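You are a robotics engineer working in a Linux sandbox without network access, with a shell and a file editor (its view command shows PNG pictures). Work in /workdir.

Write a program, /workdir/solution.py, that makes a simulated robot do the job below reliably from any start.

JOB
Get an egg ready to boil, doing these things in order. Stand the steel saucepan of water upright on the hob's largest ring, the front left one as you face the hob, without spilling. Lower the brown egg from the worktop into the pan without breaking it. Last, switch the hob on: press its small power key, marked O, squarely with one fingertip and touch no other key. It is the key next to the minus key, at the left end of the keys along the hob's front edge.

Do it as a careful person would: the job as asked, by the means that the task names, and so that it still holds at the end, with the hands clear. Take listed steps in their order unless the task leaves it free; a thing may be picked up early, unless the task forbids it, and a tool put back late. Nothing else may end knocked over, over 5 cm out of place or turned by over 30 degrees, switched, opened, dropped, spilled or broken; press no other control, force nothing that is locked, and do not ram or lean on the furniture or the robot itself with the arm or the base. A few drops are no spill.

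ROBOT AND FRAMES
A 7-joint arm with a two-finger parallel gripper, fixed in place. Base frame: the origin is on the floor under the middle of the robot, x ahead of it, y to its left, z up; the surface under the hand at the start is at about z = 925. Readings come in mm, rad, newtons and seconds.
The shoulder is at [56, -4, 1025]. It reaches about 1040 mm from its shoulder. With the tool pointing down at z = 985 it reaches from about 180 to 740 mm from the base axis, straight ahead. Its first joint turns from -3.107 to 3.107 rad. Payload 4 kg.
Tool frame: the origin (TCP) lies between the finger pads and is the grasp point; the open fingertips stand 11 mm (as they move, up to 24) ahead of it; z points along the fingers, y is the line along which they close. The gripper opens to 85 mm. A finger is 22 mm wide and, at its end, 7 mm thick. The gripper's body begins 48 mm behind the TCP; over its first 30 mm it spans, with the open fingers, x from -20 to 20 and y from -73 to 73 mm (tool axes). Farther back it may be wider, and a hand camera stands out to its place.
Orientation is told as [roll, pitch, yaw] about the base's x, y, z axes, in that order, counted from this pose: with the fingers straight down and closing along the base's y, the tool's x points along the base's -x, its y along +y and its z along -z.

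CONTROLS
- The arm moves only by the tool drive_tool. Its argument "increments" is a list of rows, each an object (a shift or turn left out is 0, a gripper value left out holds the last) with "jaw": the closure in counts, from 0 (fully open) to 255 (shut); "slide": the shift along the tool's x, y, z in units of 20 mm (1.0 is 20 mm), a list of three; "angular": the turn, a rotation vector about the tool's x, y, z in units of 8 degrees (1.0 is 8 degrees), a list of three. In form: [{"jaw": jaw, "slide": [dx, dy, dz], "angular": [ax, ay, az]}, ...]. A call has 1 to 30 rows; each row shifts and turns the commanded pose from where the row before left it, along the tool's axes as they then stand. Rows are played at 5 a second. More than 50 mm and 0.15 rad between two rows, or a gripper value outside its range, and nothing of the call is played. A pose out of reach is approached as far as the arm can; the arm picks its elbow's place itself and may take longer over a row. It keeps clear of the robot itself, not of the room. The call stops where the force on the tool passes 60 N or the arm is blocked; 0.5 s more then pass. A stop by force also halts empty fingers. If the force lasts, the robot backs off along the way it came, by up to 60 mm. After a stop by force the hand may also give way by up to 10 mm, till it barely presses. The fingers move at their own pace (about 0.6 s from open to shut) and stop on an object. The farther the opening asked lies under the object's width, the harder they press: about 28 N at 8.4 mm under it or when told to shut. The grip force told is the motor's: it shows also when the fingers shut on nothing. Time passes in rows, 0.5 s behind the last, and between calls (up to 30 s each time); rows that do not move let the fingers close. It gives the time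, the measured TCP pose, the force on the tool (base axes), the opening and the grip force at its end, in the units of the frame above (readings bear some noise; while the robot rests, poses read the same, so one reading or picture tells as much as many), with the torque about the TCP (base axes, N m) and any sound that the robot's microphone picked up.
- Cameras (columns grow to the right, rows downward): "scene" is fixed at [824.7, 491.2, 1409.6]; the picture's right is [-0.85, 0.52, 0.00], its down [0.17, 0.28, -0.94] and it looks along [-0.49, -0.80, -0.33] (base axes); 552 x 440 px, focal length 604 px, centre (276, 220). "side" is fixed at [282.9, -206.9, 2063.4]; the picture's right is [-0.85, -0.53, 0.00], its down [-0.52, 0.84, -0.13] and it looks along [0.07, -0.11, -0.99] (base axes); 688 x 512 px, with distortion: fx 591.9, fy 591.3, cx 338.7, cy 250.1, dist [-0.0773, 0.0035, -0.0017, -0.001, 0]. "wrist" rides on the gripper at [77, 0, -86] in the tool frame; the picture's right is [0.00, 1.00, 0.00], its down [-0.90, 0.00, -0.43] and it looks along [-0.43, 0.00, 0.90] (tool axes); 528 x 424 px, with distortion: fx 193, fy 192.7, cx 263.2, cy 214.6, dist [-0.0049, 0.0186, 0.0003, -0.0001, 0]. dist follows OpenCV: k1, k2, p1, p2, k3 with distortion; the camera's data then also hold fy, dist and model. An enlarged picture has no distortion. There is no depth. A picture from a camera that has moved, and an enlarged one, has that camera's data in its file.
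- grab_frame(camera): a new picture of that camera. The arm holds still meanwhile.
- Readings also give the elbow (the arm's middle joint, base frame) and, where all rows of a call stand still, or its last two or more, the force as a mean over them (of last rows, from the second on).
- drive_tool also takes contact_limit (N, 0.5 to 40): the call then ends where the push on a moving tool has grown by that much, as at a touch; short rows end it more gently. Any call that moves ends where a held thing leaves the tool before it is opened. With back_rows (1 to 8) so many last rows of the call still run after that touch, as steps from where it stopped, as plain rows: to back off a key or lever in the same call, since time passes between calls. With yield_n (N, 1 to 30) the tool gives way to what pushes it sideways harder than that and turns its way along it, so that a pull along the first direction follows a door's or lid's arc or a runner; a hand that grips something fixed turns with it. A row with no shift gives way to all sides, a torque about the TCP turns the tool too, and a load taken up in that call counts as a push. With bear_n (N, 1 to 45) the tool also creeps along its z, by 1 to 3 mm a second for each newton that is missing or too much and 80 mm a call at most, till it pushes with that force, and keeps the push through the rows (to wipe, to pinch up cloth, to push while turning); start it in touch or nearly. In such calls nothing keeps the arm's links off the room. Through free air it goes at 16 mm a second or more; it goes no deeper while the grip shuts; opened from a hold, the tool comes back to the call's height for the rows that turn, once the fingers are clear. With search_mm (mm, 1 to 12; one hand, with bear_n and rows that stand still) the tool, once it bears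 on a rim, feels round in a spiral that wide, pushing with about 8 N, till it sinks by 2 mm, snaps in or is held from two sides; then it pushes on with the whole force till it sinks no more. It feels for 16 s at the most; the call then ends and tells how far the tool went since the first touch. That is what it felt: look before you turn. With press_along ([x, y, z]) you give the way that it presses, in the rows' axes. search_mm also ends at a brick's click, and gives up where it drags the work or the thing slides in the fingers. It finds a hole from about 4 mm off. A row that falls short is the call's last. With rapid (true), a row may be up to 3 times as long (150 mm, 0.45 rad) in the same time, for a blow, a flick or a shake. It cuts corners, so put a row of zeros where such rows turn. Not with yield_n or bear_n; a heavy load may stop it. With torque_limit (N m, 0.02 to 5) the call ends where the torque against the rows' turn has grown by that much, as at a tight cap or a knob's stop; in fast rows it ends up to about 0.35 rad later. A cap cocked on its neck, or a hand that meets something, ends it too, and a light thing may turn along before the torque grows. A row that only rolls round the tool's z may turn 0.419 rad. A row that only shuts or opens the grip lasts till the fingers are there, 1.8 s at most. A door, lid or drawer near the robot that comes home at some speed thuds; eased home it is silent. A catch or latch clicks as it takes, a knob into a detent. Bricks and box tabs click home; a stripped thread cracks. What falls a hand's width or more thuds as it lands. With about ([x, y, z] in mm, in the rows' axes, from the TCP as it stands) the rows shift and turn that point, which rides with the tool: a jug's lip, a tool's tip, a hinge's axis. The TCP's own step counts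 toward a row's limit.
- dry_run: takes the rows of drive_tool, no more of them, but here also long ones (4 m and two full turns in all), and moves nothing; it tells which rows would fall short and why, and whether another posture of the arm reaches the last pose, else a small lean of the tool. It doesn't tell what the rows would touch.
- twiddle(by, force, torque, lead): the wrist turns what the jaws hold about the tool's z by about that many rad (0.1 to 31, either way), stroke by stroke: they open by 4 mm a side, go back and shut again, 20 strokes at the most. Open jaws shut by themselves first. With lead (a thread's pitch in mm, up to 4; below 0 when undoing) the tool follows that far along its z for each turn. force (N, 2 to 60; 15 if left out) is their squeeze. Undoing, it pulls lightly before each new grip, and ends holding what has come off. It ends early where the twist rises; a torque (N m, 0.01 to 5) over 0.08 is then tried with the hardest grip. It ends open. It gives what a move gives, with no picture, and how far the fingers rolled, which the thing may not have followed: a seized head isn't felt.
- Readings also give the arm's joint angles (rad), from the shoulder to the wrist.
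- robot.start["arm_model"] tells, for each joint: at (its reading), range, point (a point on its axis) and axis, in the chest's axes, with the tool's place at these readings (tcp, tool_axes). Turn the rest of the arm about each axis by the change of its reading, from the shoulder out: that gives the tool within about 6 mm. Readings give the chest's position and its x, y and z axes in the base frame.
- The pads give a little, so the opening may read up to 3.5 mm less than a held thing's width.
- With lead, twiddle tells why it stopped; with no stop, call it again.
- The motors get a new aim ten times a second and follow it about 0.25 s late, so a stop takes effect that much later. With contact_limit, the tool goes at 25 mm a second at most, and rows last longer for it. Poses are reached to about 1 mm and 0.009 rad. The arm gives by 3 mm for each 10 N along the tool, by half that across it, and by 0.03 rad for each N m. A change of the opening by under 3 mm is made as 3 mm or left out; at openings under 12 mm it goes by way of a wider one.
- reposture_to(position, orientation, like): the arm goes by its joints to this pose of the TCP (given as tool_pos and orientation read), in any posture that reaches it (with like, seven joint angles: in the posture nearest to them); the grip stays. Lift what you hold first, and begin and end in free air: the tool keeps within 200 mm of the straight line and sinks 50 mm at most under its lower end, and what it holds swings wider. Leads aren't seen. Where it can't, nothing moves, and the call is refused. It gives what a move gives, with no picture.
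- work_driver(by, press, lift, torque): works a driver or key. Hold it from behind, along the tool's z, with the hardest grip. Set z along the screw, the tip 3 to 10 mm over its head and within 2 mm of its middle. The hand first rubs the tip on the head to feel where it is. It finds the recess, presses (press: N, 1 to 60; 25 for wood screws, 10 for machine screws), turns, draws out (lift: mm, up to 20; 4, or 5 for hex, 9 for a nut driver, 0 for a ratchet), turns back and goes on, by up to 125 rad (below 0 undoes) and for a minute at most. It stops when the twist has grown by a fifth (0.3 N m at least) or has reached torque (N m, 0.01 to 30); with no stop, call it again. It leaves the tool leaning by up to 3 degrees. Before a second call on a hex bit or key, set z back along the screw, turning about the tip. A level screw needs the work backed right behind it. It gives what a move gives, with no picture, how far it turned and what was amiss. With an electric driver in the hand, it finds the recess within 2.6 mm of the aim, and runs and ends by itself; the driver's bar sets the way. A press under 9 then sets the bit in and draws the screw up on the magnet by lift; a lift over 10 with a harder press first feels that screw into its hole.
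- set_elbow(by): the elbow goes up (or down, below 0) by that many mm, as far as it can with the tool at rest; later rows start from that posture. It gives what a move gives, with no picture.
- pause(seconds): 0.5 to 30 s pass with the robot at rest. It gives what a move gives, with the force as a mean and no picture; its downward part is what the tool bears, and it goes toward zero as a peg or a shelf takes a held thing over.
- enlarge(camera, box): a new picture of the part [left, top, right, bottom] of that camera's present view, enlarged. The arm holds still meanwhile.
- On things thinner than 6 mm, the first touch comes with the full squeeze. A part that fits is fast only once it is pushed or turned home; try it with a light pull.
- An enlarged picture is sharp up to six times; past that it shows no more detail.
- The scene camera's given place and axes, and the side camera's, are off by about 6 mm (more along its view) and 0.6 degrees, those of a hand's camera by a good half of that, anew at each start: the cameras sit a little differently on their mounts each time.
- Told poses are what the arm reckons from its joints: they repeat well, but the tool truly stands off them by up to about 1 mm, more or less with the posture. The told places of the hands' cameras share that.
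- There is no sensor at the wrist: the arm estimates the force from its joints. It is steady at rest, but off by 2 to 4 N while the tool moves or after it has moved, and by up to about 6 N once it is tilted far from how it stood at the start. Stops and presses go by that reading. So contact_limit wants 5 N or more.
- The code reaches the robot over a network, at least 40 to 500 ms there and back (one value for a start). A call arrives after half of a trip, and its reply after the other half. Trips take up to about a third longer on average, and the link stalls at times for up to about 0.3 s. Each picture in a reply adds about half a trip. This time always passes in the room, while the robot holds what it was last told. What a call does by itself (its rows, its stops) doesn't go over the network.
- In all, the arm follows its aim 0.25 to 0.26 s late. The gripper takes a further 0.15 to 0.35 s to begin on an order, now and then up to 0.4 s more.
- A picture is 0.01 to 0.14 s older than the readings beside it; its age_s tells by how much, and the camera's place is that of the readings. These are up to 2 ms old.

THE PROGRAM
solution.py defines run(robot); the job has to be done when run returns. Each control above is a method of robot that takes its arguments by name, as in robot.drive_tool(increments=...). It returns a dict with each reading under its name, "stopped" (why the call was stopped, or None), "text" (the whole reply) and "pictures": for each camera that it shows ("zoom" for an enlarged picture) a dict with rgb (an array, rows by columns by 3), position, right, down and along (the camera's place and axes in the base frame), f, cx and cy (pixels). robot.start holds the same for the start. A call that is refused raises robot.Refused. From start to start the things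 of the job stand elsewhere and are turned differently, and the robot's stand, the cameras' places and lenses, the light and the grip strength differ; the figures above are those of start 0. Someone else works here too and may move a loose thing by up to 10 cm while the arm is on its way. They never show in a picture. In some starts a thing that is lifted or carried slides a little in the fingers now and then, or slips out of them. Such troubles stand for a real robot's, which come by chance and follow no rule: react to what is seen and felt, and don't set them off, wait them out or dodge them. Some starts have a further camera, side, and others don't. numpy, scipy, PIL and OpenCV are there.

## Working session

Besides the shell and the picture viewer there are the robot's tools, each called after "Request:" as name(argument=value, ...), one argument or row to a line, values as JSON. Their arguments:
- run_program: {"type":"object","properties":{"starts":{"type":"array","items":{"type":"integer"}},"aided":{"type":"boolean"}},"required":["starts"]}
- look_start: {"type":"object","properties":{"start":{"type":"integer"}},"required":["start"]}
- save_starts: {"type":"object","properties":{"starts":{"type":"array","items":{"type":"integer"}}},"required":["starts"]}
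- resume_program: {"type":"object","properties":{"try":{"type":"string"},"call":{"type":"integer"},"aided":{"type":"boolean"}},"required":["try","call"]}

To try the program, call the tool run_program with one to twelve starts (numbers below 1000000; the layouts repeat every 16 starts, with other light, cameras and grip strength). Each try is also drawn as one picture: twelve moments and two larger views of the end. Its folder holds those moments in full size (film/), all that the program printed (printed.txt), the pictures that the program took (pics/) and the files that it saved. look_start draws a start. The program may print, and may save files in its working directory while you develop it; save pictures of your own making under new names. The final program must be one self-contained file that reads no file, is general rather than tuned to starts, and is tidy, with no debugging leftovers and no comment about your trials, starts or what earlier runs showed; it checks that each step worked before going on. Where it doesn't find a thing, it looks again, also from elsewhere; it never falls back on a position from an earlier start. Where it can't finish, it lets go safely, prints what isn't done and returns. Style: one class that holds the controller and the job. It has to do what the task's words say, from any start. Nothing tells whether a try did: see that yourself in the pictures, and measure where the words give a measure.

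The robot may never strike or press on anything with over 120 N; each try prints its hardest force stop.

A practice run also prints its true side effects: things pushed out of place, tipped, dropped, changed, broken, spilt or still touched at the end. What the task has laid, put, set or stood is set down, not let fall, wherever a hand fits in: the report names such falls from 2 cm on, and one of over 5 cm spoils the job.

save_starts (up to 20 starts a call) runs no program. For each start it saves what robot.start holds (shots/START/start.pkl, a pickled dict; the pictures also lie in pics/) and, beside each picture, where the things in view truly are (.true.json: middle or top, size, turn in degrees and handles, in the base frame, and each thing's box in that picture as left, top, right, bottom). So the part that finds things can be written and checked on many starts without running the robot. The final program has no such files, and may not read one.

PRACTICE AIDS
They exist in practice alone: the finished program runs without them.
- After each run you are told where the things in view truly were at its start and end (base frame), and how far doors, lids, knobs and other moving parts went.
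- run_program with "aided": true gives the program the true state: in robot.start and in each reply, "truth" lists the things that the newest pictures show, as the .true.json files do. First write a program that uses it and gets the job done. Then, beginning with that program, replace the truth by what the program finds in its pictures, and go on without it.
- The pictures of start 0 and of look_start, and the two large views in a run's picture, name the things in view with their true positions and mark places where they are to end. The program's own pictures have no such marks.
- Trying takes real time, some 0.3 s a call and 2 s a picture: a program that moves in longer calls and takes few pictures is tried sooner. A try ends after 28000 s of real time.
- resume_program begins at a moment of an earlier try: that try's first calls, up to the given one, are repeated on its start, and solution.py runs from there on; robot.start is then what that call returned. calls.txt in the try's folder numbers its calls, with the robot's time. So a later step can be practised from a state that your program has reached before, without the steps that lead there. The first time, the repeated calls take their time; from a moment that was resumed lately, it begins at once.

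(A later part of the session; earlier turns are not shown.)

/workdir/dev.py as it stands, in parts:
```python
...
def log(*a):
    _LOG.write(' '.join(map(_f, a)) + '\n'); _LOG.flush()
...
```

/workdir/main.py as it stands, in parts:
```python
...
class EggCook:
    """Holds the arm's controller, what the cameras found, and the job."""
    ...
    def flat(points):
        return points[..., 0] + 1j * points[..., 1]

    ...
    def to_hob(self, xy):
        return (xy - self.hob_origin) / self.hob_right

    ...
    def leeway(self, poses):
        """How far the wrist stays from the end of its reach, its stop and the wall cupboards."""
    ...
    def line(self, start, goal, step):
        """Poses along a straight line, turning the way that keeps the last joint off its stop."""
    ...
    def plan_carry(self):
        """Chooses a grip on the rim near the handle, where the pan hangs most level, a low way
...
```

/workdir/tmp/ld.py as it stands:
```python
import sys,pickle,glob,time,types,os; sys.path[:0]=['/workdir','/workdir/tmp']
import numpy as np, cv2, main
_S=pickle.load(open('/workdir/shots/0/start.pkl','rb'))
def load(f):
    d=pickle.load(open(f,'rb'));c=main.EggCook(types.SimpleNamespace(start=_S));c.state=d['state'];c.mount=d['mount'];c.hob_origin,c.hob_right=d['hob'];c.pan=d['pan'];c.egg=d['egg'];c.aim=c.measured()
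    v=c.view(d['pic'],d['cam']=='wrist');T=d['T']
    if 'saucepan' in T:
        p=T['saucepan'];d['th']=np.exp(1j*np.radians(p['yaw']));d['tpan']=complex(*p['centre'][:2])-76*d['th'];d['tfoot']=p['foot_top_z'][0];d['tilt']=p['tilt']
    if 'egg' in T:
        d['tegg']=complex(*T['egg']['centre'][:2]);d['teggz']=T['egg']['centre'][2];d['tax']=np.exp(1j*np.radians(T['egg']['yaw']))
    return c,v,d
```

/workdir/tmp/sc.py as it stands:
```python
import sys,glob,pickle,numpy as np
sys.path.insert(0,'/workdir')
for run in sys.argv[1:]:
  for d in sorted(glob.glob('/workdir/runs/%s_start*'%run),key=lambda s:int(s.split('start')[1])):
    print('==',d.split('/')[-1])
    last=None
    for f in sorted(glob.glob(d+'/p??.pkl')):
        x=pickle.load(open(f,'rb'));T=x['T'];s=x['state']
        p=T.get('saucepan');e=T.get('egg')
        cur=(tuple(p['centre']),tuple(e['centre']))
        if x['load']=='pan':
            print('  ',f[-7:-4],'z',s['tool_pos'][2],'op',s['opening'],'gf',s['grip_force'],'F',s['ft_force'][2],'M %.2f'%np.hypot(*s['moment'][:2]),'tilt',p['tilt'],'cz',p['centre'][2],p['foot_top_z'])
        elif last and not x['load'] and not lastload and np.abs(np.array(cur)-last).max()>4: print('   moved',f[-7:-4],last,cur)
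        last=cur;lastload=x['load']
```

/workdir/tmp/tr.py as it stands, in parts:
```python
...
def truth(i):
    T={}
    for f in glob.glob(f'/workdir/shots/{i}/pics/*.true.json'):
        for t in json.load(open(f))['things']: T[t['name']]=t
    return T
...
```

Request:
run_program(
  starts=[6,13,104,217,332,1001,2046,3007],
  aided=true,
)

```text
start 6: the program ran to its end; ended at 155 s after 72 calls; force stops 0; side effects: none; picture: runs/011_start6/film.png
truly, at the start (base frame, mm): saucepan middle [550.0, -266.0, 986.0], turned -40.0 degrees; hob front left ring top [290.0, -647.0, 931.0], turned -135.0 degrees; egg middle [316.0, -329.0, 945.0], turned 34.0 degrees; hob power key middle [158.0, -540.0, 931.0], slid to -0.0 (shut 0.0, open 2.0)
truly, at the end (base frame, mm): saucepan middle [342.0, -593.0, 992.0], turned 46.0 degrees; hob front left ring top [290.0, -647.0, 931.0], turned -135.0 degrees; egg middle [306.0, -659.0, 956.0], turned -62.0 degrees; hob power key middle [158.0, -540.0, 931.0], slid to -0.0 (shut 0.0, open 2.0); hob minus key middle [130.0, -568.0, 931.0], slid to -0.0 (shut 0.0, open 2.0); hob plus key middle [102.0, -597.0, 931.0], slid to -0.0 (shut 0.0, open 2.0); hob one zone key middle [60.0, -639.0, 931.0], slid to -0.0 (shut 0.0, open 2.0); hob two zone key middle [31.0, -668.0, 931.0], slid to -0.0 (shut 0.0, open 2.0); hob three zone key middle [3.0, -696.0, 931.0], slid to -0.0 (shut 0.0, open 2.0); hob four zone key middle [-25.0, -724.0, 931.0], slid to -0.0 (shut 0.0, open 2.0); cutlery drawer middle [143.0, -727.0, 787.0], slid to 0.0 (shut 0.0, open 410.0)
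truly, parts that move: hob power key slides from 0 (shut) to 2 (open) mm: -0 at the start, -0 to 0.8 on the way, -0 at the end; hob minus key slides from 0 (shut) to 2 (open) mm: -0 at the start, -0 to -0 on the way, -0 at the end; hob plus key slides from 0 (shut) to 2 (open) mm: -0 at the start, -0 to -0 on the way, -0 at the end; hob one zone key slides from 0 (shut) to 2 (open) mm: -0 at the start, -0 to -0 on the way, -0 at the end; hob two zone key slides from 0 (shut) to 2 (open) mm: -0 at the start, -0 to -0 on the way, -0 at the end; hob three zone key slides from 0 (shut) to 2 (open) mm: -0 at the start, -0 to -0 on the way, -0 at the end; hob four zone key slides from 0 (shut) to 2 (open) mm: -0 at the start, -0 to -0 on the way, -0 at the end; cutlery drawer slides from 0 (shut) to 410 (open) mm: 0 at the start, 0 to 0 on the way, 0 at the end

start 13: the program ran to its end; ended at 173 s after 72 calls; force stops 0; side effects: none; picture: runs/011_start13/film.png
truly, at the start (base frame, mm): saucepan middle [550.0, -257.0, 986.0], turned -134.0 degrees; hob front left ring top [325.0, -612.0, 931.0], turned -135.0 degrees; egg middle [478.0, -140.0, 945.0], turned -50.0 degrees; hob power key middle [194.0, -505.0, 931.0], slid to -0.0 (shut 0.0, open 2.0)
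truly, at the end (base frame, mm): saucepan middle [268.0, -664.0, 992.0], turned -136.0 degrees; hob front left ring top [325.0, -612.0, 931.0], turned -135.0 degrees; egg middle [330.0, -628.0, 956.0], turned -65.0 degrees; hob power key middle [194.0, -505.0, 931.0], slid to -0.0 (shut 0.0, open 2.0); hob minus key middle [165.0, -533.0, 931.0], slid to -0.0 (shut 0.0, open 2.0); hob plus key middle [137.0, -561.0, 931.0], slid to -0.0 (shut 0.0, open 2.0); hob one zone key middle [95.0, -604.0, 931.0], slid to -0.0 (shut 0.0, open 2.0); hob two zone key middle [66.0, -632.0, 931.0], slid to -0.0 (shut 0.0, open 2.0); hob three zone key middle [38.0, -660.0, 931.0], slid to -0.0 (shut 0.0, open 2.0); hob four zone key middle [10.0, -689.0, 931.0], slid to -0.0 (shut 0.0, open 2.0)
truly, parts that move: hob power key slides from 0 (shut) to 2 (open) mm: -0 at the start, -0 to 0.9 on the way, -0 at the end; hob minus key slides from 0 (shut) to 2 (open) mm: -0 at the start, -0 to -0 on the way, -0 at the end; hob plus key slides from 0 (shut) to 2 (open) mm: -0 at the start, -0 to -0 on the way, -0 at the end; hob one zone key slides from 0 (shut) to 2 (open) mm: -0 at the start, -0 to -0 on the way, -0 at the end; hob two zone key slides from 0 (shut) to 2 (open) mm: -0 at the start, -0 to -0 on the way, -0 at the end; hob three zone key slides from 0 (shut) to 2 (open) mm: -0 at the start, -0 to -0 on the way, -0 at the end; hob four zone key slides from 0 (shut) to 2 (open) mm: -0 at the start, -0 to -0 on the way, -0 at the end; cutlery drawer slides from 0 (shut) to 410 (open) mm: 0 at the start, 0 to 0 on the way, 0 at the end

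start 104: the program ran to its end; ended at 193 s after 85 calls; force stops 0; side effects: none; picture: runs/011_start104/film.png
truly, at the start (base frame, mm): saucepan middle [540.0, -295.0, 986.0], turned -135.0 degrees; hob front left ring top [290.0, -647.0, 931.0], turned -135.0 degrees; egg middle [306.0, -358.0, 945.0], turned -22.0 degrees; hob power key middle [158.0, -540.0, 931.0], slid to -0.0 (shut 0.0, open 2.0); hob minus key middle [130.0, -568.0, 931.0], slid to -0.0 (shut 0.0, open 2.0); hob plus key middle [102.0, -597.0, 931.0], slid to -0.0 (shut 0.0, open 2.0); hob one zone key middle [60.0, -639.0, 931.0], slid to -0.0 (shut 0.0, open 2.0); hob two zone key middle [31.0, -668.0, 931.0], slid to -0.0 (shut 0.0, open 2.0); hob three zone key middle [3.0, -696.0, 931.0], slid to -0.0 (shut 0.0, open 2.0)
truly, at the end (base frame, mm): saucepan middle [235.0, -696.0, 992.0], turned -136.0 degrees; hob front left ring top [290.0, -647.0, 931.0], turned -135.0 degrees; egg middle [310.0, -661.0, 956.0], turned -63.0 degrees; hob power key middle [158.0, -540.0, 931.0], slid to -0.0 (shut 0.0, open 2.0); hob minus key middle [130.0, -568.0, 931.0], slid to -0.0 (shut 0.0, open 2.0); hob plus key middle [102.0, -597.0, 931.0], slid to -0.0 (shut 0.0, open 2.0); hob one zone key middle [60.0, -639.0, 931.0], slid to -0.0 (shut 0.0, open 2.0); hob two zone key middle [31.0, -668.0, 931.0], slid to -0.0 (shut 0.0, open 2.0)
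truly, parts that move: hob power key slides from 0 (shut) to 2 (open) mm: -0 at the start, -0 to 0.7 on the way, -0 at the end; hob minus key slides from 0 (shut) to 2 (open) mm: -0 at the start, -0 to -0 on the way, -0 at the end; hob plus key slides from 0 (shut) to 2 (open) mm: -0 at the start, -0 to -0 on the way, -0 at the end; hob one zone key slides from 0 (shut) to 2 (open) mm: -0 at the start, -0 to -0 on the way, -0 at the end; hob two zone key slides from 0 (shut) to 2 (open) mm: -0 at the start, -0 to -0 on the way, -0 at the end; hob three zone key slides from 0 (shut) to 2 (open) mm: -0 at the start, -0 to -0 on the way, -0 at the end; hob four zone key slides from 0 (shut) to 2 (open) mm: -0 at the start, -0 to -0 on the way, -0 at the end; cutlery drawer slides from 0 (shut) to 410 (open) mm: 0 at the start, 0 to 0 on the way, 0 at the end

start 217: the program ran to its end; ended at 231 s after 118 calls; force stops 0; side effects: none; picture: runs/011_start217/film.png
truly, at the start (base frame, mm): saucepan middle [469.0, -379.0, 986.0], turned -128.0 degrees; hob front left ring top [290.0, -647.0, 931.0], turned -135.0 degrees; egg middle [305.0, -285.0, 945.0], turned 99.0 degrees; hob power key middle [158.0, -540.0, 931.0], slid to -0.0 (shut 0.0, open 2.0)
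truly, at the end (base frame, mm): saucepan middle [244.0, -707.0, 992.0], turned -127.0 degrees; hob front left ring top [290.0, -647.0, 931.0], turned -135.0 degrees; egg middle [299.0, -665.0, 956.0], turned 113.0 degrees; hob power key middle [158.0, -540.0, 931.0], slid to -0.0 (shut 0.0, open 2.0); hob minus key middle [130.0, -568.0, 931.0], slid to -0.0 (shut 0.0, open 2.0); hob plus key middle [102.0, -597.0, 931.0], slid to -0.0 (shut 0.0, open 2.0); hob one zone key middle [60.0, -639.0, 931.0], slid to -0.0 (shut 0.0, open 2.0); hob two zone key middle [31.0, -668.0, 931.0], slid to -0.0 (shut 0.0, open 2.0); hob three zone key middle [3.0, -696.0, 931.0], slid to -0.0 (shut 0.0, open 2.0); hob four zone key middle [-25.0, -724.0, 931.0], slid to -0.0 (shut 0.0, open 2.0)
truly, parts that move: hob power key slides from 0 (shut) to 2 (open) mm: -0 at the start, -0 to 0.8 on the way, -0 at the end; hob minus key slides from 0 (shut) to 2 (open) mm: -0 at the start, -0 to -0 on the way, -0 at the end; hob plus key slides from 0 (shut) to 2 (open) mm: -0 at the start, -0 to -0 on the way, -0 at the end; hob one zone key slides from 0 (shut) to 2 (open) mm: -0 at the start, -0 to -0 on the way, -0 at the end; hob two zone key slides from 0 (shut) to 2 (open) mm: -0 at the start, -0 to -0 on the way, -0 at the end; hob three zone key slides from 0 (shut) to 2 (open) mm: -0 at the start, -0 to -0 on the way, -0 at the end; hob four zone key slides from 0 (shut) to 2 (open) mm: -0 at the start, -0 to -0 on the way, -0 at the end; cutlery drawer slides from 0 (shut) to 410 (open) mm: 0 at the start, 0 to 0 on the way, 0 at the end

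start 332: the program ran to its end; ended at 136 s after 69 calls; force stops 0; side effects: none; picture: runs/011_start332/film.png
truly, at the start (base frame, mm): saucepan middle [443.0, -346.0, 986.0], turned -142.0 degrees; hob front left ring top [254.0, -612.0, 931.0], turned -135.0 degrees; egg middle [286.0, -227.0, 945.0], turned 176.0 degrees; hob power key middle [123.0, -505.0, 931.0], slid to -0.0 (shut 0.0, open 2.0); hob minus key middle [95.0, -533.0, 931.0], slid to -0.0 (shut 0.0, open 2.0); hob plus key middle [66.0, -561.0, 931.0], slid to -0.0 (shut 0.0, open 2.0); hob one zone key middle [24.0, -604.0, 931.0], slid to -0.0 (shut 0.0, open 2.0); hob two zone key middle [-4.0, -632.0, 931.0], slid to -0.0 (shut 0.0, open 2.0); hob three zone key middle [-33.0, -660.0, 931.0], slid to -0.0 (shut 0.0, open 2.0)
truly, at the end (base frame, mm): saucepan middle [197.0, -656.0, 992.0], turned -141.0 degrees; hob front left ring top [254.0, -612.0, 931.0], turned -135.0 degrees; egg middle [265.0, -628.0, 956.0], turned 117.0 degrees; hob power key middle [123.0, -505.0, 931.0], slid to -0.0 (shut 0.0, open 2.0); hob minus key middle [95.0, -533.0, 931.0], slid to -0.0 (shut 0.0, open 2.0); hob plus key middle [66.0, -561.0, 931.0], slid to -0.0 (shut 0.0, open 2.0); hob one zone key middle [24.0, -604.0, 931.0], slid to -0.0 (shut 0.0, open 2.0); hob two zone key middle [-4.0, -632.0, 931.0], slid to -0.0 (shut 0.0, open 2.0); hob three zone key middle [-33.0, -660.0, 931.0], slid to -0.0 (shut 0.0, open 2.0); hob four zone key middle [-61.0, -689.0, 931.0], slid to -0.0 (shut 0.0, open 2.0); cutlery drawer middle [107.0, -692.0, 787.0], slid to 0.0 (shut 0.0, open 410.0)
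truly, parts that move: hob power key slides from 0 (shut) to 2 (open) mm: -0 at the start, -0 to 1.3 on the way, -0 at the end; hob minus key slides from 0 (shut) to 2 (open) mm: -0 at the start, -0 to -0 on the way, -0 at the end; hob plus key slides from 0 (shut) to 2 (open) mm: -0 at the start, -0 to -0 on the way, -0 at the end; hob one zone key slides from 0 (shut) to 2 (open) mm: -0 at the start, -0 to -0 on the way, -0 at the end; hob two zone key slides from 0 (shut) to 2 (open) mm: -0 at the start, -0 to -0 on the way, -0 at the end; hob three zone key slides from 0 (shut) to 2 (open) mm: -0 at the start, -0 to -0 on the way, -0 at the end; hob four zone key slides from 0 (shut) to 2 (open) mm: -0 at the start, -0 to -0 on the way, -0 at the end; cutlery drawer slides from 0 (shut) to 410 (open) mm: 0 at the start, 0 to 0 on the way, 0 at the end

start 1001: the program ran to its end; ended at 172 s after 86 calls; force stops 0; side effects: none; picture: runs/011_start1001/film.png
truly, at the start (base frame, mm): saucepan middle [469.0, -379.0, 986.0], turned -128.0 degrees; hob front left ring top [290.0, -647.0, 931.0], turned -135.0 degrees; egg middle [305.0, -285.0, 945.0], turned 99.0 degrees; hob power key middle [158.0, -540.0, 931.0], slid to -0.0 (shut 0.0, open 2.0)
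truly, at the end (base frame, mm): saucepan middle [250.0, -704.0, 992.0], turned -126.0 degrees; hob front left ring top [290.0, -647.0, 931.0], turned -135.0 degrees; egg middle [303.0, -662.0, 956.0], turned 113.0 degrees; hob power key middle [158.0, -540.0, 931.0], slid to -0.0 (shut 0.0, open 2.0); hob minus key middle [130.0, -568.0, 931.0], slid to -0.0 (shut 0.0, open 2.0); hob plus key middle [102.0, -597.0, 931.0], slid to -0.0 (shut 0.0, open 2.0); hob one zone key middle [60.0, -639.0, 931.0], slid to -0.0 (shut 0.0, open 2.0); hob two zone key middle [31.0, -668.0, 931.0], slid to -0.0 (shut 0.0, open 2.0); hob three zone key middle [3.0, -696.0, 931.0], slid to -0.0 (shut 0.0, open 2.0); hob four zone key middle [-25.0, -724.0, 931.0], slid to -0.0 (shut 0.0, open 2.0)
truly, parts that move: hob power key slides from 0 (shut) to 2 (open) mm: -0 at the start, -0 to 1.4 on the way, -0 at the end; hob minus key slides from 0 (shut) to 2 (open) mm: -0 at the start, -0 to -0 on the way, -0 at the end; hob plus key slides from 0 (shut) to 2 (open) mm: -0 at the start, -0 to -0 on the way, -0 at the end; hob one zone key slides from 0 (shut) to 2 (open) mm: -0 at the start, -0 to -0 on the way, -0 at the end; hob two zone key slides from 0 (shut) to 2 (open) mm: -0 at the start, -0 to -0 on the way, -0 at the end; hob three zone key slides from 0 (shut) to 2 (open) mm: -0 at the start, -0 to -0 on the way, -0 at the end; hob four zone key slides from 0 (shut) to 2 (open) mm: -0 at the start, -0 to -0 on the way, -0 at the end; cutlery drawer slides from 0 (shut) to 410 (open) mm: 0 at the start, 0 to 0 on the way, 0 at the end

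start 2046: the program ran to its end; ended at 151 s after 68 calls; force stops 0; side effects: none; picture: runs/011_start2046/film.png
truly, at the start (base frame, mm): saucepan middle [588.0, -227.0, 986.0], turned 124.0 degrees; hob front left ring top [361.0, -647.0, 931.0], turned -135.0 degrees; egg middle [415.0, -336.0, 945.0], turned 6.0 degrees; hob power key middle [229.0, -540.0, 931.0], slid to -0.0 (shut 0.0, open 2.0)
truly, at the end (base frame, mm): saucepan middle [413.0, -589.0, 992.0], turned 51.0 degrees; hob front left ring top [361.0, -647.0, 931.0], turned -135.0 degrees; egg middle [374.0, -666.0, 956.0], turned -65.0 degrees; hob power key middle [229.0, -540.0, 931.0], slid to -0.0 (shut 0.0, open 2.0); hob minus key middle [201.0, -568.0, 931.0], slid to -0.0 (shut 0.0, open 2.0); hob plus key middle [173.0, -597.0, 931.0], slid to -0.0 (shut 0.0, open 2.0); hob one zone key middle [130.0, -639.0, 931.0], slid to -0.0 (shut 0.0, open 2.0); hob two zone key middle [102.0, -667.0, 931.0], slid to -0.0 (shut 0.0, open 2.0); hob three zone key middle [74.0, -696.0, 931.0], slid to -0.0 (shut 0.0, open 2.0); hob four zone key middle [45.0, -724.0, 931.0], slid to -0.0 (shut 0.0, open 2.0)
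truly, parts that move: hob power key slides from 0 (shut) to 2 (open) mm: -0 at the start, -0 to 1.3 on the way, -0 at the end; hob minus key slides from 0 (shut) to 2 (open) mm: -0 at the start, -0 to -0 on the way, -0 at the end; hob plus key slides from 0 (shut) to 2 (open) mm: -0 at the start, -0 to -0 on the way, -0 at the end; hob one zone key slides from 0 (shut) to 2 (open) mm: -0 at the start, -0 to -0 on the way, -0 at the end; hob two zone key slides from 0 (shut) to 2 (open) mm: -0 at the start, -0 to -0 on the way, -0 at the end; hob three zone key slides from 0 (shut) to 2 (open) mm: -0 at the start, -0 to -0 on the way, -0 at the end; hob four zone key slides from 0 (shut) to 2 (open) mm: -0 at the start, -0 to -0 on the way, -0 at the end; cutlery drawer slides from 0 (shut) to 410 (open) mm: 0 at the start, 0 to 0 on the way, 0 at the end

start 3007: the program ran to its end; ended at 144 s after 67 calls; force stops 0; side effects: none; picture: runs/011_start3007/film.png
truly, at the start (base frame, mm): saucepan middle [506.0, -153.0, 986.0], turned 75.0 degrees; hob front left ring top [255.0, -612.0, 931.0], turned -135.0 degrees; egg middle [382.0, -360.0, 945.0], turned -107.0 degrees; hob power key middle [123.0, -505.0, 931.0], slid to -0.0 (shut 0.0, open 2.0); hob minus key middle [95.0, -533.0, 931.0], slid to -0.0 (shut 0.0, open 2.0); hob plus key middle [67.0, -561.0, 931.0], slid to -0.0 (shut 0.0, open 2.0); hob one zone key middle [24.0, -604.0, 931.0], slid to -0.0 (shut 0.0, open 2.0)
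truly, at the end (base frame, mm): saucepan middle [322.0, -572.0, 992.0], turned 31.0 degrees; hob front left ring top [255.0, -612.0, 931.0], turned -135.0 degrees; egg middle [262.0, -630.0, 956.0], turned -70.0 degrees; hob power key middle [123.0, -505.0, 931.0], slid to -0.0 (shut 0.0, open 2.0); hob minus key middle [95.0, -533.0, 931.0], slid to -0.0 (shut 0.0, open 2.0); hob plus key middle [67.0, -561.0, 931.0], slid to -0.0 (shut 0.0, open 2.0); hob one zone key middle [24.0, -604.0, 931.0], slid to -0.0 (shut 0.0, open 2.0); hob two zone key middle [-4.0, -632.0, 931.0], slid to -0.0 (shut 0.0, open 2.0); hob three zone key middle [-32.0, -660.0, 931.0], slid to -0.0 (shut 0.0, open 2.0); hob four zone key middle [-61.0, -689.0, 931.0], slid to -0.0 (shut 0.0, open 2.0); cutlery drawer middle [107.0, -692.0, 787.0], slid to 0.0 (shut 0.0, open 410.0)
truly, parts that move: hob power key slides from 0 (shut) to 2 (open) mm: -0 at the start, -0 to 1.2 on the way, -0 at the end; hob minus key slides from 0 (shut) to 2 (open) mm: -0 at the start, -0 to -0 on the way, -0 at the end; hob plus key slides from 0 (shut) to 2 (open) mm: -0 at the start, -0 to -0 on the way, -0 at the end; hob one zone key slides from 0 (shut) to 2 (open) mm: -0 at the start, -0 to -0 on the way, -0 at the end; hob two zone key slides from 0 (shut) to 2 (open) mm: -0 at the start, -0 to -0 on the way, -0 at the end; hob three zone key slides from 0 (shut) to 2 (open) mm: -0 at the start, -0 to -0 on the way, -0 at the end; hob four zone key slides from 0 (shut) to 2 (open) mm: -0 at the start, -0 to -0 on the way, -0 at the end; cutlery drawer slides from 0 (shut) to 410 (open) mm: 0 at the start, 0 to 0 on the way, 0 at the end
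```

```bash
cd /workdir; cat > tmp/brief.sh <<'E'
for d in "$@"; do echo "== $d"; grep -E "PRINT|HEARD|STOP|Trace|Error|-> None" runs/$d/log.txt | grep -v "PRINT Done\|take_pan\|take_egg\|carry_pan\|let_go\|switch_on ->\|lower_egg ->\|stand_pan ->\|look_into_pan -> None True" | sed 's/the force on the tool changed by as much as was asked.*/touch/; s/contact_limit/cl/' | cut -c1-250; done
E
bash tmp/brief.sh 011_start{104,217,1001,13}; python3 tmp/sc.py 011; for s in 6 332 2046 3007; do grep -A1 "contact_limit': 10" runs/011_start$s/log.txt | cut -c1-150; done
```

```text
== 011_start104
  #20 drive 16  {'cl': 14} t 45.00 [522.7, -195.0, 1026.1, -2.18, 0.05, -0.03] F [-1.40 -1.00 -2.20] op 2.70 32.50 STOP stopped in row 6: touch
  #68 drive 26  {'cl': 5} t 160.90 [295.1, -654.5, 967.1, -1.22, 0.1, -0.26] F [1.50 1.90 -0.70] op 38.70 13.70 STOP stopped in row 21: touch
  #82 drive 18  {'cl': 10} t 188.60 [142.0, -523.6, 953.4, -2.35, 0.01, -0.01] F [1.90 0.20 2.70] op 40.80 0.10 STOP stopped in row 17: touch
  HEARD click 82
== 011_start217
  #21 drive 4  {'cl': 15} t 46.60 [410.4, -335.4, 1024.7, -2.0, 0.06, -0.02] F [0.70 -1.00 -0.30] op 3.10 29.20 STOP stopped in row 4: touch
  #22 drive 17  {'cl': 14} t 48.40 [411.2, -334.0, 1024.4, -2.01, 0.06, -0.02] F [0.90 -0.20 0.80] op 3.10 29.00 STOP stopped in row 6: touch
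  #38 drive 4  {'cl': 15} t 78.70 [357.7, -415.5, 1031.4, -2.0, 0.05, -0.03] F [1.90 1.90 -4.60] op 3.50 30.50 STOP stopped in row 4: touch
  #39 drive 20  {'cl': 14} t 80.60 [357.1, -415.3, 1030.7, -2.0, 0.05, -0.03] F [2.90 1.50 -5.10] op 3.50 29.80 STOP stopped in row 6: touch
  #55 drive 4  {'cl': 15} t 109.60 [339.9, -438.0, 1032.6, -1.98, 0.07, -0.01] F [-1.90 1.10 -0.50] op 8.00 1.80 STOP stopped in row 4: touch
  #56 drive 21  {'cl': 14} t 111.30 [344.6, -435.0, 1030.3, -1.97, 0.07, -0.01] F [0.00 1.50 -1.00] op 4.50 30.40 STOP stopped in row 5: touch
  #103 drive 27  {'cl': 5} t 204.30 [297.6, -658.4, 967.3, -1.23, 0.1, -0.26] F [1.20 2.00 1.40] op 39.50 11.90 STOP stopped in row 21: touch
  #116 drive 18  {'cl': 10} t 227.60 [144.1, -525.7, 953.1, -2.36, 0.01, -0.01] F [-0.80 0.30 1.10] op 40.90 0.00 STOP stopped in row 18: touch
  HEARD click 116
== 011_start1001
  #22 drive 4  {'cl': 15} t 48.40 [404.7, -339.0, 1028.2, -2.0, 0.06, -0.03] F [-1.10 1.60 -3.10] op 5.30 25.70 STOP stopped in row 4: touch
  #23 drive 19  {'cl': 14} t 50.30 [404.3, -338.6, 1028.0, -2.0, 0.06, -0.03] F [-1.40 2.00 -2.00] op 5.30 25.50 STOP stopped in row 6: touch
  #45 drive 13  {'cl': 14} t 97.00 [218.0, -612.9, 1015.2, -2.0, 0.06, -0.04] F [0.00 0.90 -4.70] op 2.60 23.80 STOP stopped in row 11: touch
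  #70 drive 26  {'cl': 5} t 145.10 [300.5, -656.1, 965.7, -1.22, 0.09, -0.26] F [1.50 1.00 1.60] op 39.60 17.20 STOP stopped in row 24: touch
  #84 drive 18  {'cl': 10} t 169.20 [144.6, -526.4, 952.8, -2.35, 0.01, -0.01] F [-1.60 1.80 3.80] op 40.30 0.10 STOP stopped in row 18: touch
  HEARD click 84
== 011_start13
  #57 drive 26  {'cl': 5} t 143.30 [326.1, -619.0, 967.3, -1.16, 0.11, -0.24] F [0.90 0.80 0.90] op 40.00 12.50 STOP stopped in row 18: touch
  #70 drive 18  {'cl': 10} t 169.90 [177.0, -488.1, 953.3, -2.35, 0.0, -0.0] F [1.00 2.20 3.30] op 40.50 0.00 STOP stopped in row 16: touch
  HEARD click 70
== 011_start6
   moved p09 ((550.0, -266.0, 986.0), (316.0, -329.0, 945.0)) ((342.0, -593.0, 992.0), (316.0, -329.0, 945.0))
== 011_start13
   moved p07 ((550.0, -257.0, 986.0), (478.0, -140.0, 945.0)) ((268.0, -664.0, 992.0), (478.0, -140.0, 945.0))
== 011_start104
   moved p09 ((537.0, -292.0, 986.0), (306.0, -358.0, 945.0)) ((235.0, -696.0, 992.0), (306.0, -358.0, 945.0))
== 011_start217
   moved p08 ((469.0, -379.0, 986.0), (305.0, -285.0, 945.0)) ((442.0, -425.0, 986.0), (305.0, -285.0, 945.0))
   moved p10 ((442.0, -425.0, 986.0), (305.0, -285.0, 945.0)) ((386.0, -505.0, 986.0), (305.0, -285.0, 945.0))
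   moved p12 ((386.0, -505.0, 986.0), (305.0, -285.0, 945.0)) ((379.0, -522.0, 986.0), (305.0, -285.0, 945.0))
   moved p14 ((379.0, -522.0, 986.0), (305.0, -285.0, 945.0)) ((244.0, -707.0, 992.0), (305.0, -285.0, 945.0))
== 011_start332
   moved p07 ((443.0, -346.0, 986.0), (286.0, -227.0, 945.0)) ((197.0, -656.0, 992.0), (286.0, -227.0, 945.0))
== 011_start1001
   moved p08 ((469.0, -379.0, 986.0), (305.0, -285.0, 945.0)) ((432.0, -425.0, 986.0), (305.0, -285.0, 945.0))
   moved p10 ((432.0, -425.0, 986.0), (305.0, -285.0, 945.0)) ((250.0, -704.0, 992.0), (305.0, -285.0, 945.0))
== 011_start2046
   moved p08 ((588.0, -227.0, 986.0), (415.0, -336.0, 945.0)) ((413.0, -589.0, 992.0), (415.0, -336.0, 945.0))
== 011_start3007
   moved p07 ((506.0, -153.0, 986.0), (382.0, -360.0, 945.0)) ((322.0, -572.0, 992.0), (382.0, -360.0, 945.0))
  #69 drive 18  {'contact_limit': 10} t 151.10 [144.5, -523.9, 954.0, -2.35, 0.0, -0.01] F [1.60 0.60 0.40] op 40.00 0.00 STOP stopped in row 16: the 
  HEARD click 69
  #67 drive 18  {'contact_limit': 10} t 133.40 [106.6, -489.8, 954.0, -2.36, 0.0, -0.0] F [0.40 -1.30 0.50] op 40.00 0.20 STOP stopped in row 16: the 
  HEARD click 67
  #66 drive 18  {'contact_limit': 10} t 148.00 [214.1, -526.6, 955.3, -2.35, 0.01, -0.0] F [-1.00 1.90 3.90] op 39.60 0.10 STOP stopped in row 16: the
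  HEARD click 66
  #65 drive 18  {'contact_limit': 10} t 140.70 [107.3, -489.2, 953.0, -2.36, 0.01, -0.01] F [-1.30 0.60 1.30] op 39.80 0.00 STOP stopped in row 18: th
  HEARD click 65
```

```bash
cd /workdir; sed -n '/#14 /,/#64 /p' runs/011_start217/log.txt | grep -v "see_egg\|spot_pan\|find_handle" | sed 's/the force on the tool changed by as much as was asked.*/touch/; s/contact_limit/cl/; s/ egg \[.*//' | cut -c1-190 | grep -v "op 85\|op 84" ; echo; sed -n '/#13 /,/#24 /p' runs/011_start104/log.txt | sed 's/the force on the tool changed by as much as was asked.*/touch/; s/contact_limit/cl/; s/ egg \[.*//' | cut -c1-190
```

```text
  #15 PIC 7  pan (515.8,-319.1) -128.0 tilt 0 z 925.0
  #16 drive 4 111  t 35.10 [443.1, -285.0, 1100.2, -2.01, 0.05, -0.02] F [2.50 0.20 0.30] op 47.90 0.10 
  #17 drive 2   t 36.20 [443.5, -285.5, 1050.2, -2.01, 0.05, -0.02] F [0.40 2.10 0.10] op 48.30 0.00 
  #18 drive 11  {'cl': 8} t 39.00 [443.7, -285.4, 994.6, -2.01, 0.05, -0.02] F [1.60 0.70 0.50] op 47.90 0.00 
  #19 drive 4 255  t 41.10 [442.8, -285.7, 994.5, -2.02, 0.05, -0.02] F [-0.80 -0.50 -0.60] op 2.80 28.90 
take_pan -> None
  #20 drive 7   t 43.10 [442.9, -285.3, 1022.3, -2.01, 0.05, -0.02] F [-0.50 0.90 -9.80] op 3.10 29.20 
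  #21 drive 4  {'cl': 15} t 46.60 [410.4, -335.4, 1024.7, -2.0, 0.06, -0.02] F [0.70 -1.00 -0.30] op 3.10 29.20 STOP stopped in row 4: touch
carry_pan -> None
  #22 drive 17  {'cl': 14} t 48.40 [411.2, -334.0, 1024.4, -2.01, 0.06, -0.02] F [0.90 -0.20 0.80] op 3.10 29.00 STOP stopped in row 6: touch
  #23 drive 4 195  t 50.00 [410.2, -333.5, 1024.7, -2.01, 0.06, -0.02] F [0.50 -0.90 -0.90] op 19.90 0.00 
  #24 drive 4 111  t 51.80 [410.2, -333.5, 1024.7, -2.01, 0.06, -0.02] F [0.40 -0.90 -0.90] op 47.90 0.00 
  #25 drive 4   t 53.30 [410.6, -333.7, 1061.2, -2.01, 0.06, -0.02] F [0.10 0.60 -1.70] op 47.90 0.00 
  #26 drive 2   t 54.30 [411.3, -334.1, 1100.1, -2.01, 0.06, -0.02] F [0.30 0.70 -1.50] op 47.90 0.10 
  #27 drive 11   t 57.20 [450.5, -337.7, 1112.5, -0.75, -0.01, -0.0] F [0.90 0.80 -0.40] op 47.90 0.20 
  #29 PIC 8  pan (487.7,-364.3) -127.0 tilt 0 z 925.0
stand_pan -> None
  #31 PIC 9  pan (487.7,-364.3) -127.0 tilt 0 z 925.0
  #32 drive 4 111  t 64.50 [415.8, -331.4, 1099.5, -2.01, 0.05, -0.02] F [3.10 -1.30 0.30] op 47.90 0.00 
  #33 drive 2   t 65.50 [415.0, -331.5, 1050.2, -2.01, 0.05, -0.02] F [-1.00 1.10 -0.70] op 47.90 0.20 
  #34 drive 11  {'cl': 8} t 68.30 [414.8, -331.3, 994.3, -2.01, 0.05, -0.02] F [2.10 1.10 -0.80] op 47.90 0.10 
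  #35 drive 4 255  t 70.20 [414.6, -331.3, 994.2, -2.01, 0.05, -0.02] F [0.70 0.20 -0.20] op 2.80 28.90 
take_pan -> None
  #36 drive 7   t 73.00 [415.2, -331.1, 1023.7, -2.01, 0.04, -0.02] F [1.40 0.60 -9.40] op 3.10 28.50 
  #37 drive 4  {'cl': 15} t 75.90 [382.2, -378.8, 1023.4, -2.01, 0.04, -0.02] F [0.30 1.50 -10.30] op 3.10 28.70 
  #38 drive 4  {'cl': 15} t 78.70 [357.7, -415.5, 1031.4, -2.0, 0.05, -0.03] F [1.90 1.90 -4.60] op 3.50 30.50 STOP stopped in row 4: touch
carry_pan -> None
  #39 drive 20  {'cl': 14} t 80.60 [357.1, -415.3, 1030.7, -2.0, 0.05, -0.03] F [2.90 1.50 -5.10] op 3.50 29.80 STOP stopped in row 6: touch
  #40 drive 4 195  t 83.60 [356.3, -414.6, 1029.6, -2.0, 0.05, -0.02] F [0.20 1.60 0.80] op 19.90 0.10 
  #41 drive 4 111  t 85.60 [356.2, -414.8, 1029.4, -2.01, 0.05, -0.03] F [-0.20 0.40 -0.90] op 47.90 0.00 
  #42 drive 4   t 87.10 [357.0, -414.8, 1060.1, -2.01, 0.05, -0.03] F [1.90 -1.20 -0.10] op 47.90 0.10 
  #43 drive 2   t 88.10 [357.2, -415.0, 1099.3, -2.01, 0.06, -0.03] F [0.40 -0.10 -0.90] op 47.90 0.10 
  #44 drive 10   t 90.80 [401.0, -414.9, 1110.9, -0.83, -0.0, -0.0] F [0.90 -0.10 0.40] op 47.90 0.10 
  #45 drive 1   t 91.60 [399.2, -413.8, 1113.7, -0.84, 0.0, 0.0] F [2.20 0.60 0.10] op 47.90 0.10 
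  #47 PIC 10  pan (432.8,-445.1) -128.0 tilt 0 z 925.0
stand_pan -> None
  #49 PIC 11  pan (432.8,-445.1) -128.0 tilt 0 z 925.0
  #50 drive 4 111  t 98.90 [360.2, -411.4, 1100.7, -2.01, 0.05, -0.02] F [1.40 -1.00 -0.10] op 47.90 0.10 
  #51 drive 2   t 99.90 [360.1, -410.9, 1050.9, -2.01, 0.05, -0.02] F [0.40 0.60 1.60] op 47.90 0.00 
  #52 drive 11  {'cl': 8} t 102.70 [360.2, -410.9, 995.0, -2.01, 0.05, -0.02] F [0.60 0.00 -0.50] op 47.90 0.00 
  #53 drive 4 255  t 105.00 [359.9, -411.6, 995.4, -2.02, 0.05, -0.02] F [1.00 -1.60 -0.50] op 2.80 28.80 
take_pan -> None
  #54 drive 7   t 107.00 [360.1, -410.4, 1023.3, -2.01, 0.05, -0.01] F [1.70 0.00 -11.50] op 3.10 28.30 
  #55 drive 4  {'cl': 15} t 109.60 [339.9, -438.0, 1032.6, -1.98, 0.07, -0.01] F [-1.90 1.10 -0.50] op 8.00 1.80 STOP stopped in row 4: touch
carry_pan -> None
  #56 drive 21  {'cl': 14} t 111.30 [344.6, -435.0, 1030.3, -1.97, 0.07, -0.01] F [0.00 1.50 -1.00] op 4.50 30.40 STOP stopped in row 5: touch
  #57 drive 4 195  t 113.10 [344.6, -435.0, 1030.4, -1.97, 0.07, -0.01] F [0.30 0.90 -0.40] op 19.90 0.00 
  #58 drive 4 111  t 115.00 [344.5, -435.0, 1030.4, -1.97, 0.07, -0.01] F [0.30 1.00 -0.50] op 47.90 0.10 
  #59 drive 4   t 116.40 [344.4, -435.0, 1060.9, -1.97, 0.07, -0.01] F [0.90 1.00 -2.40] op 47.90 0.00 
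  #60 drive 2   t 117.50 [344.1, -435.2, 1099.7, -1.97, 0.07, -0.01] F [1.40 0.40 -0.50] op 47.90 0.10 
  #61 drive 10   t 120.10 [382.6, -435.0, 1111.9, -0.86, 0.0, -0.0] F [-0.90 -0.30 0.00] op 47.90 0.10 
  #63 PIC 12  pan (423.7,-460.5) -126.0 tilt 0 z 925.0
stand_pan -> None

  #13 drive 12   t 30.90 [523.6, -194.0, 1099.4, -2.18, 0.04, -0.03] F [0.50 -1.00 0.10] op 85.20 0.10 
  #14 PIC 6  pan (593.7,-241.3) -135.0 tilt 0 z 925.0
spot_pan -> (591.4,-240.0)
see_egg -> False (303.6,-358.5) <-18.9>
  #15 drive 4 111  t 33.50 [523.7, -194.0, 1099.4, -2.18, 0.04, -0.03] F [0.70 -1.10 0.00] op 48.00 0.00 
  #16 drive 2   t 34.80 [523.3, -193.4, 1050.3, -2.18, 0.04, -0.03] F [-0.10 -0.90 -1.20] op 48.30 0.10 
  #17 drive 11  {'cl': 8} t 37.90 [523.1, -194.0, 994.1, -2.18, 0.04, -0.03] F [0.50 -0.10 1.20] op 48.00 0.10 
  #18 drive 4 255  t 40.50 [525.0, -194.0, 995.3, -2.17, 0.05, -0.04] F [2.90 -0.70 0.40] op 2.70 32.80 
take_pan -> None
  #19 drive 7   t 42.80 [523.1, -194.7, 1026.1, -2.19, 0.05, -0.03] F [-2.30 -0.80 2.00] op 2.70 32.60 
carry_pan -> None
  #20 drive 16  {'cl': 14} t 45.00 [522.7, -195.0, 1026.1, -2.18, 0.05, -0.03] F [-1.40 -1.00 -2.20] op 2.70 32.50 STOP stopped in row 6: touch
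  #21 drive 4 195  t 46.90 [523.2, -193.4, 1026.0, -2.18, 0.04, -0.03] F [1.30 -1.70 -1.60] op 20.10 0.00 
  #22 drive 4 111  t 49.00 [523.3, -193.4, 1025.9, -2.18, 0.04, -0.03] F [1.30 -1.50 -1.50] op 48.00 0.10 
  #23 drive 4   t 50.70 [522.6, -193.8, 1061.3, -2.18, 0.04, -0.03] F [1.00 0.00 -2.20] op 48.00 0.10 
  #24 drive 2   t 52.00 [523.1, -193.7, 1100.4, -2.18, 0.04, -0.03] F [1.70 -0.70 -0.70] op 48.00 0.00 
```

View /workdir/runs/011_start217/film.png

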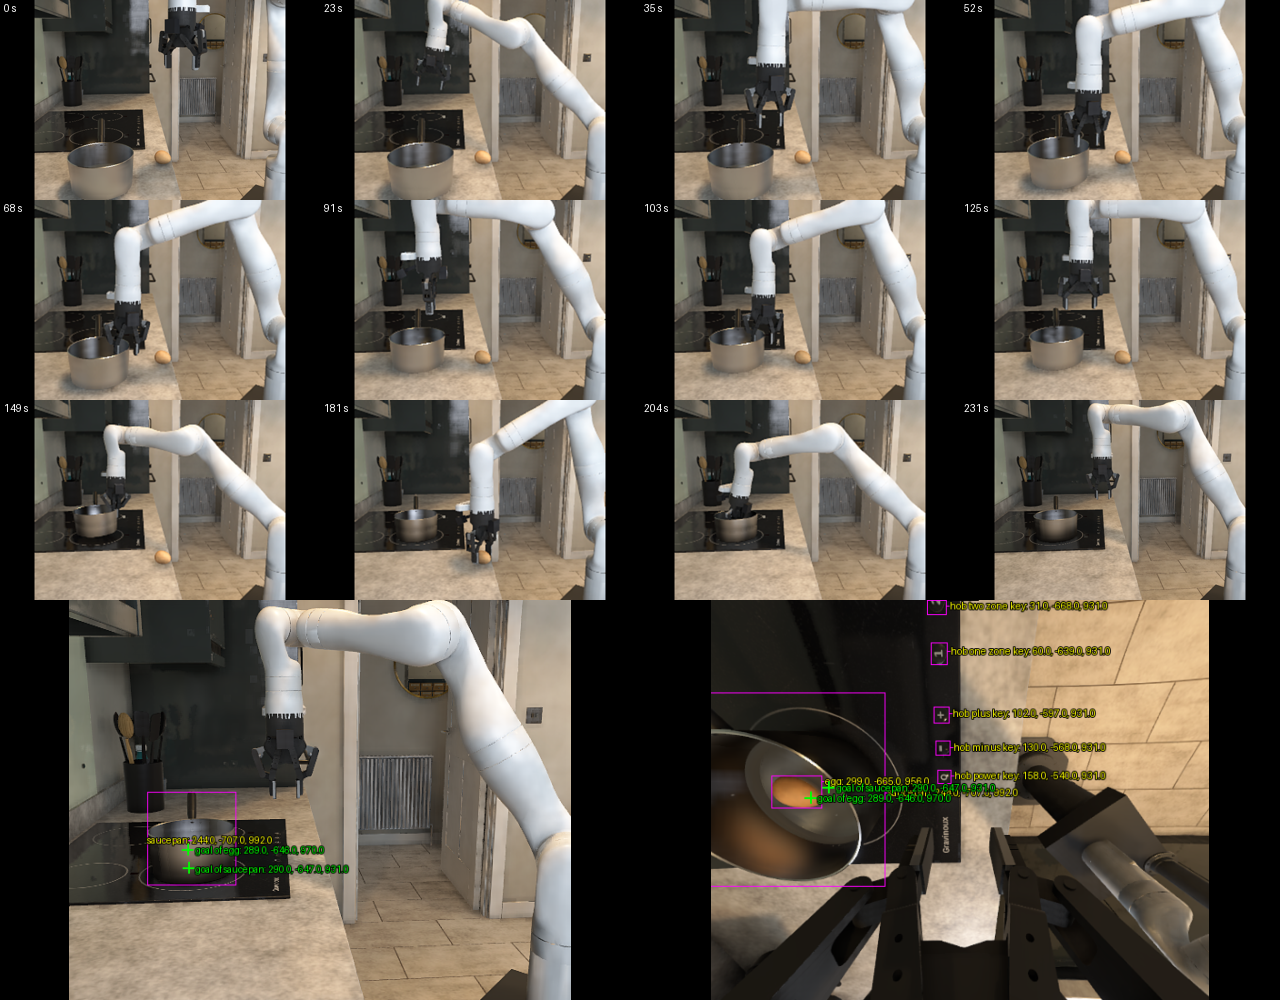

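```bash
cd /workdir/tmp; cat tr.py; cat > t_plan.py <<'E'
from ld import *
import json
from tr import truth
S=0.55
ims=[]
for i in range(16):
    st=pickle.load(open('/workdir/shots/%d/start.pkl'%i,'rb'));c=main.EggCook(types.SimpleNamespace(start=st));T=truth(i)
    c.hob_origin=complex(*T['hob front left ring']['top'][:2]);c.hob_right=np.exp(-0.75j*np.pi)
    p=T['saucepan'];c.handle=np.exp(1j*np.radians(p['yaw']));c.pan=complex(*p['centre'][:2])-76*c.handle;c.egg=complex(*T['egg']['centre'][:2])
    t=time.time();P=c.plan_carry();t=time.time()-t
    im=np.full((360,500,3),255,np.uint8);px=lambda k:(int((k.real+650)*S),int((345-k.imag)*S))
    cv2.line(im,px(-700-272j),px(400-272j),(0,0,0));cv2.rectangle(im,px(-146-194j),px(444+326j),(0,0,0));cv2.circle(im,px(-465+211j),int(90*S),(0,0,0));cv2.rectangle(im,px(-360+105j),px(-700+335j),(150,150,150))
    for k in (0,6,12,18,24):
        turn=np.exp(1j*(P[k,3]-P[0,3]));ce=c.flat(P[k])+turn*(c.pan-c.flat(P[0]));col=(255,0,0) if k in(0,24) else (255,190,190)
        cv2.circle(im,px(c.to_hob(ce)),int(85*S),col);cv2.line(im,px(c.to_hob(ce+85*turn*c.handle)),px(c.to_hob(ce+237*turn*c.handle)),col,3);cv2.circle(im,px(c.to_hob(c.flat(P[k]))),3,(0,0,255),-1)
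    cv2.circle(im,px(c.to_hob(c.egg)),int(26*S),(0,120,220),-1)
    cv2.putText(im,'%d lift %d pitch %.2f lee %.0f %.1fs'%(i,P[0,2]-995,np.hypot(*P[0,4:]),c.leeway(P).min(),t),(4,354),0,0.55,(0,0,0),1);ims.append(im)
cv2.imwrite('a.png',np.vstack([np.hstack(ims[i:i+4]) for i in range(0,16,4)]))
E
python3 t_plan.py
```

```text
import pickle,json,glob,sys
import numpy as np
def truth(i):
    T={}
    for f in glob.glob(f'/workdir/shots/{i}/pics/*.true.json'):
        for t in json.load(open(f))['things']: T[t['name']]=t
    return T
if __name__=='__main__':
  for i in sys.argv[1:]:
    s=pickle.load(open(f'shots/{i}/start.pkl','rb'));T=truth(i)
    print(i,s['tool_pos'],s['orientation'],s['joint angles'],s['chest position'],list(s['pictures']))
    for n,t in T.items():
        if 'minus' in n or 'plus' in n: continue
        print('    ',n,t.get('centre',t.get('top')),t.get('size'),t.get('yaw'),t.get('handles'),t.get('foot_top_z'))
```

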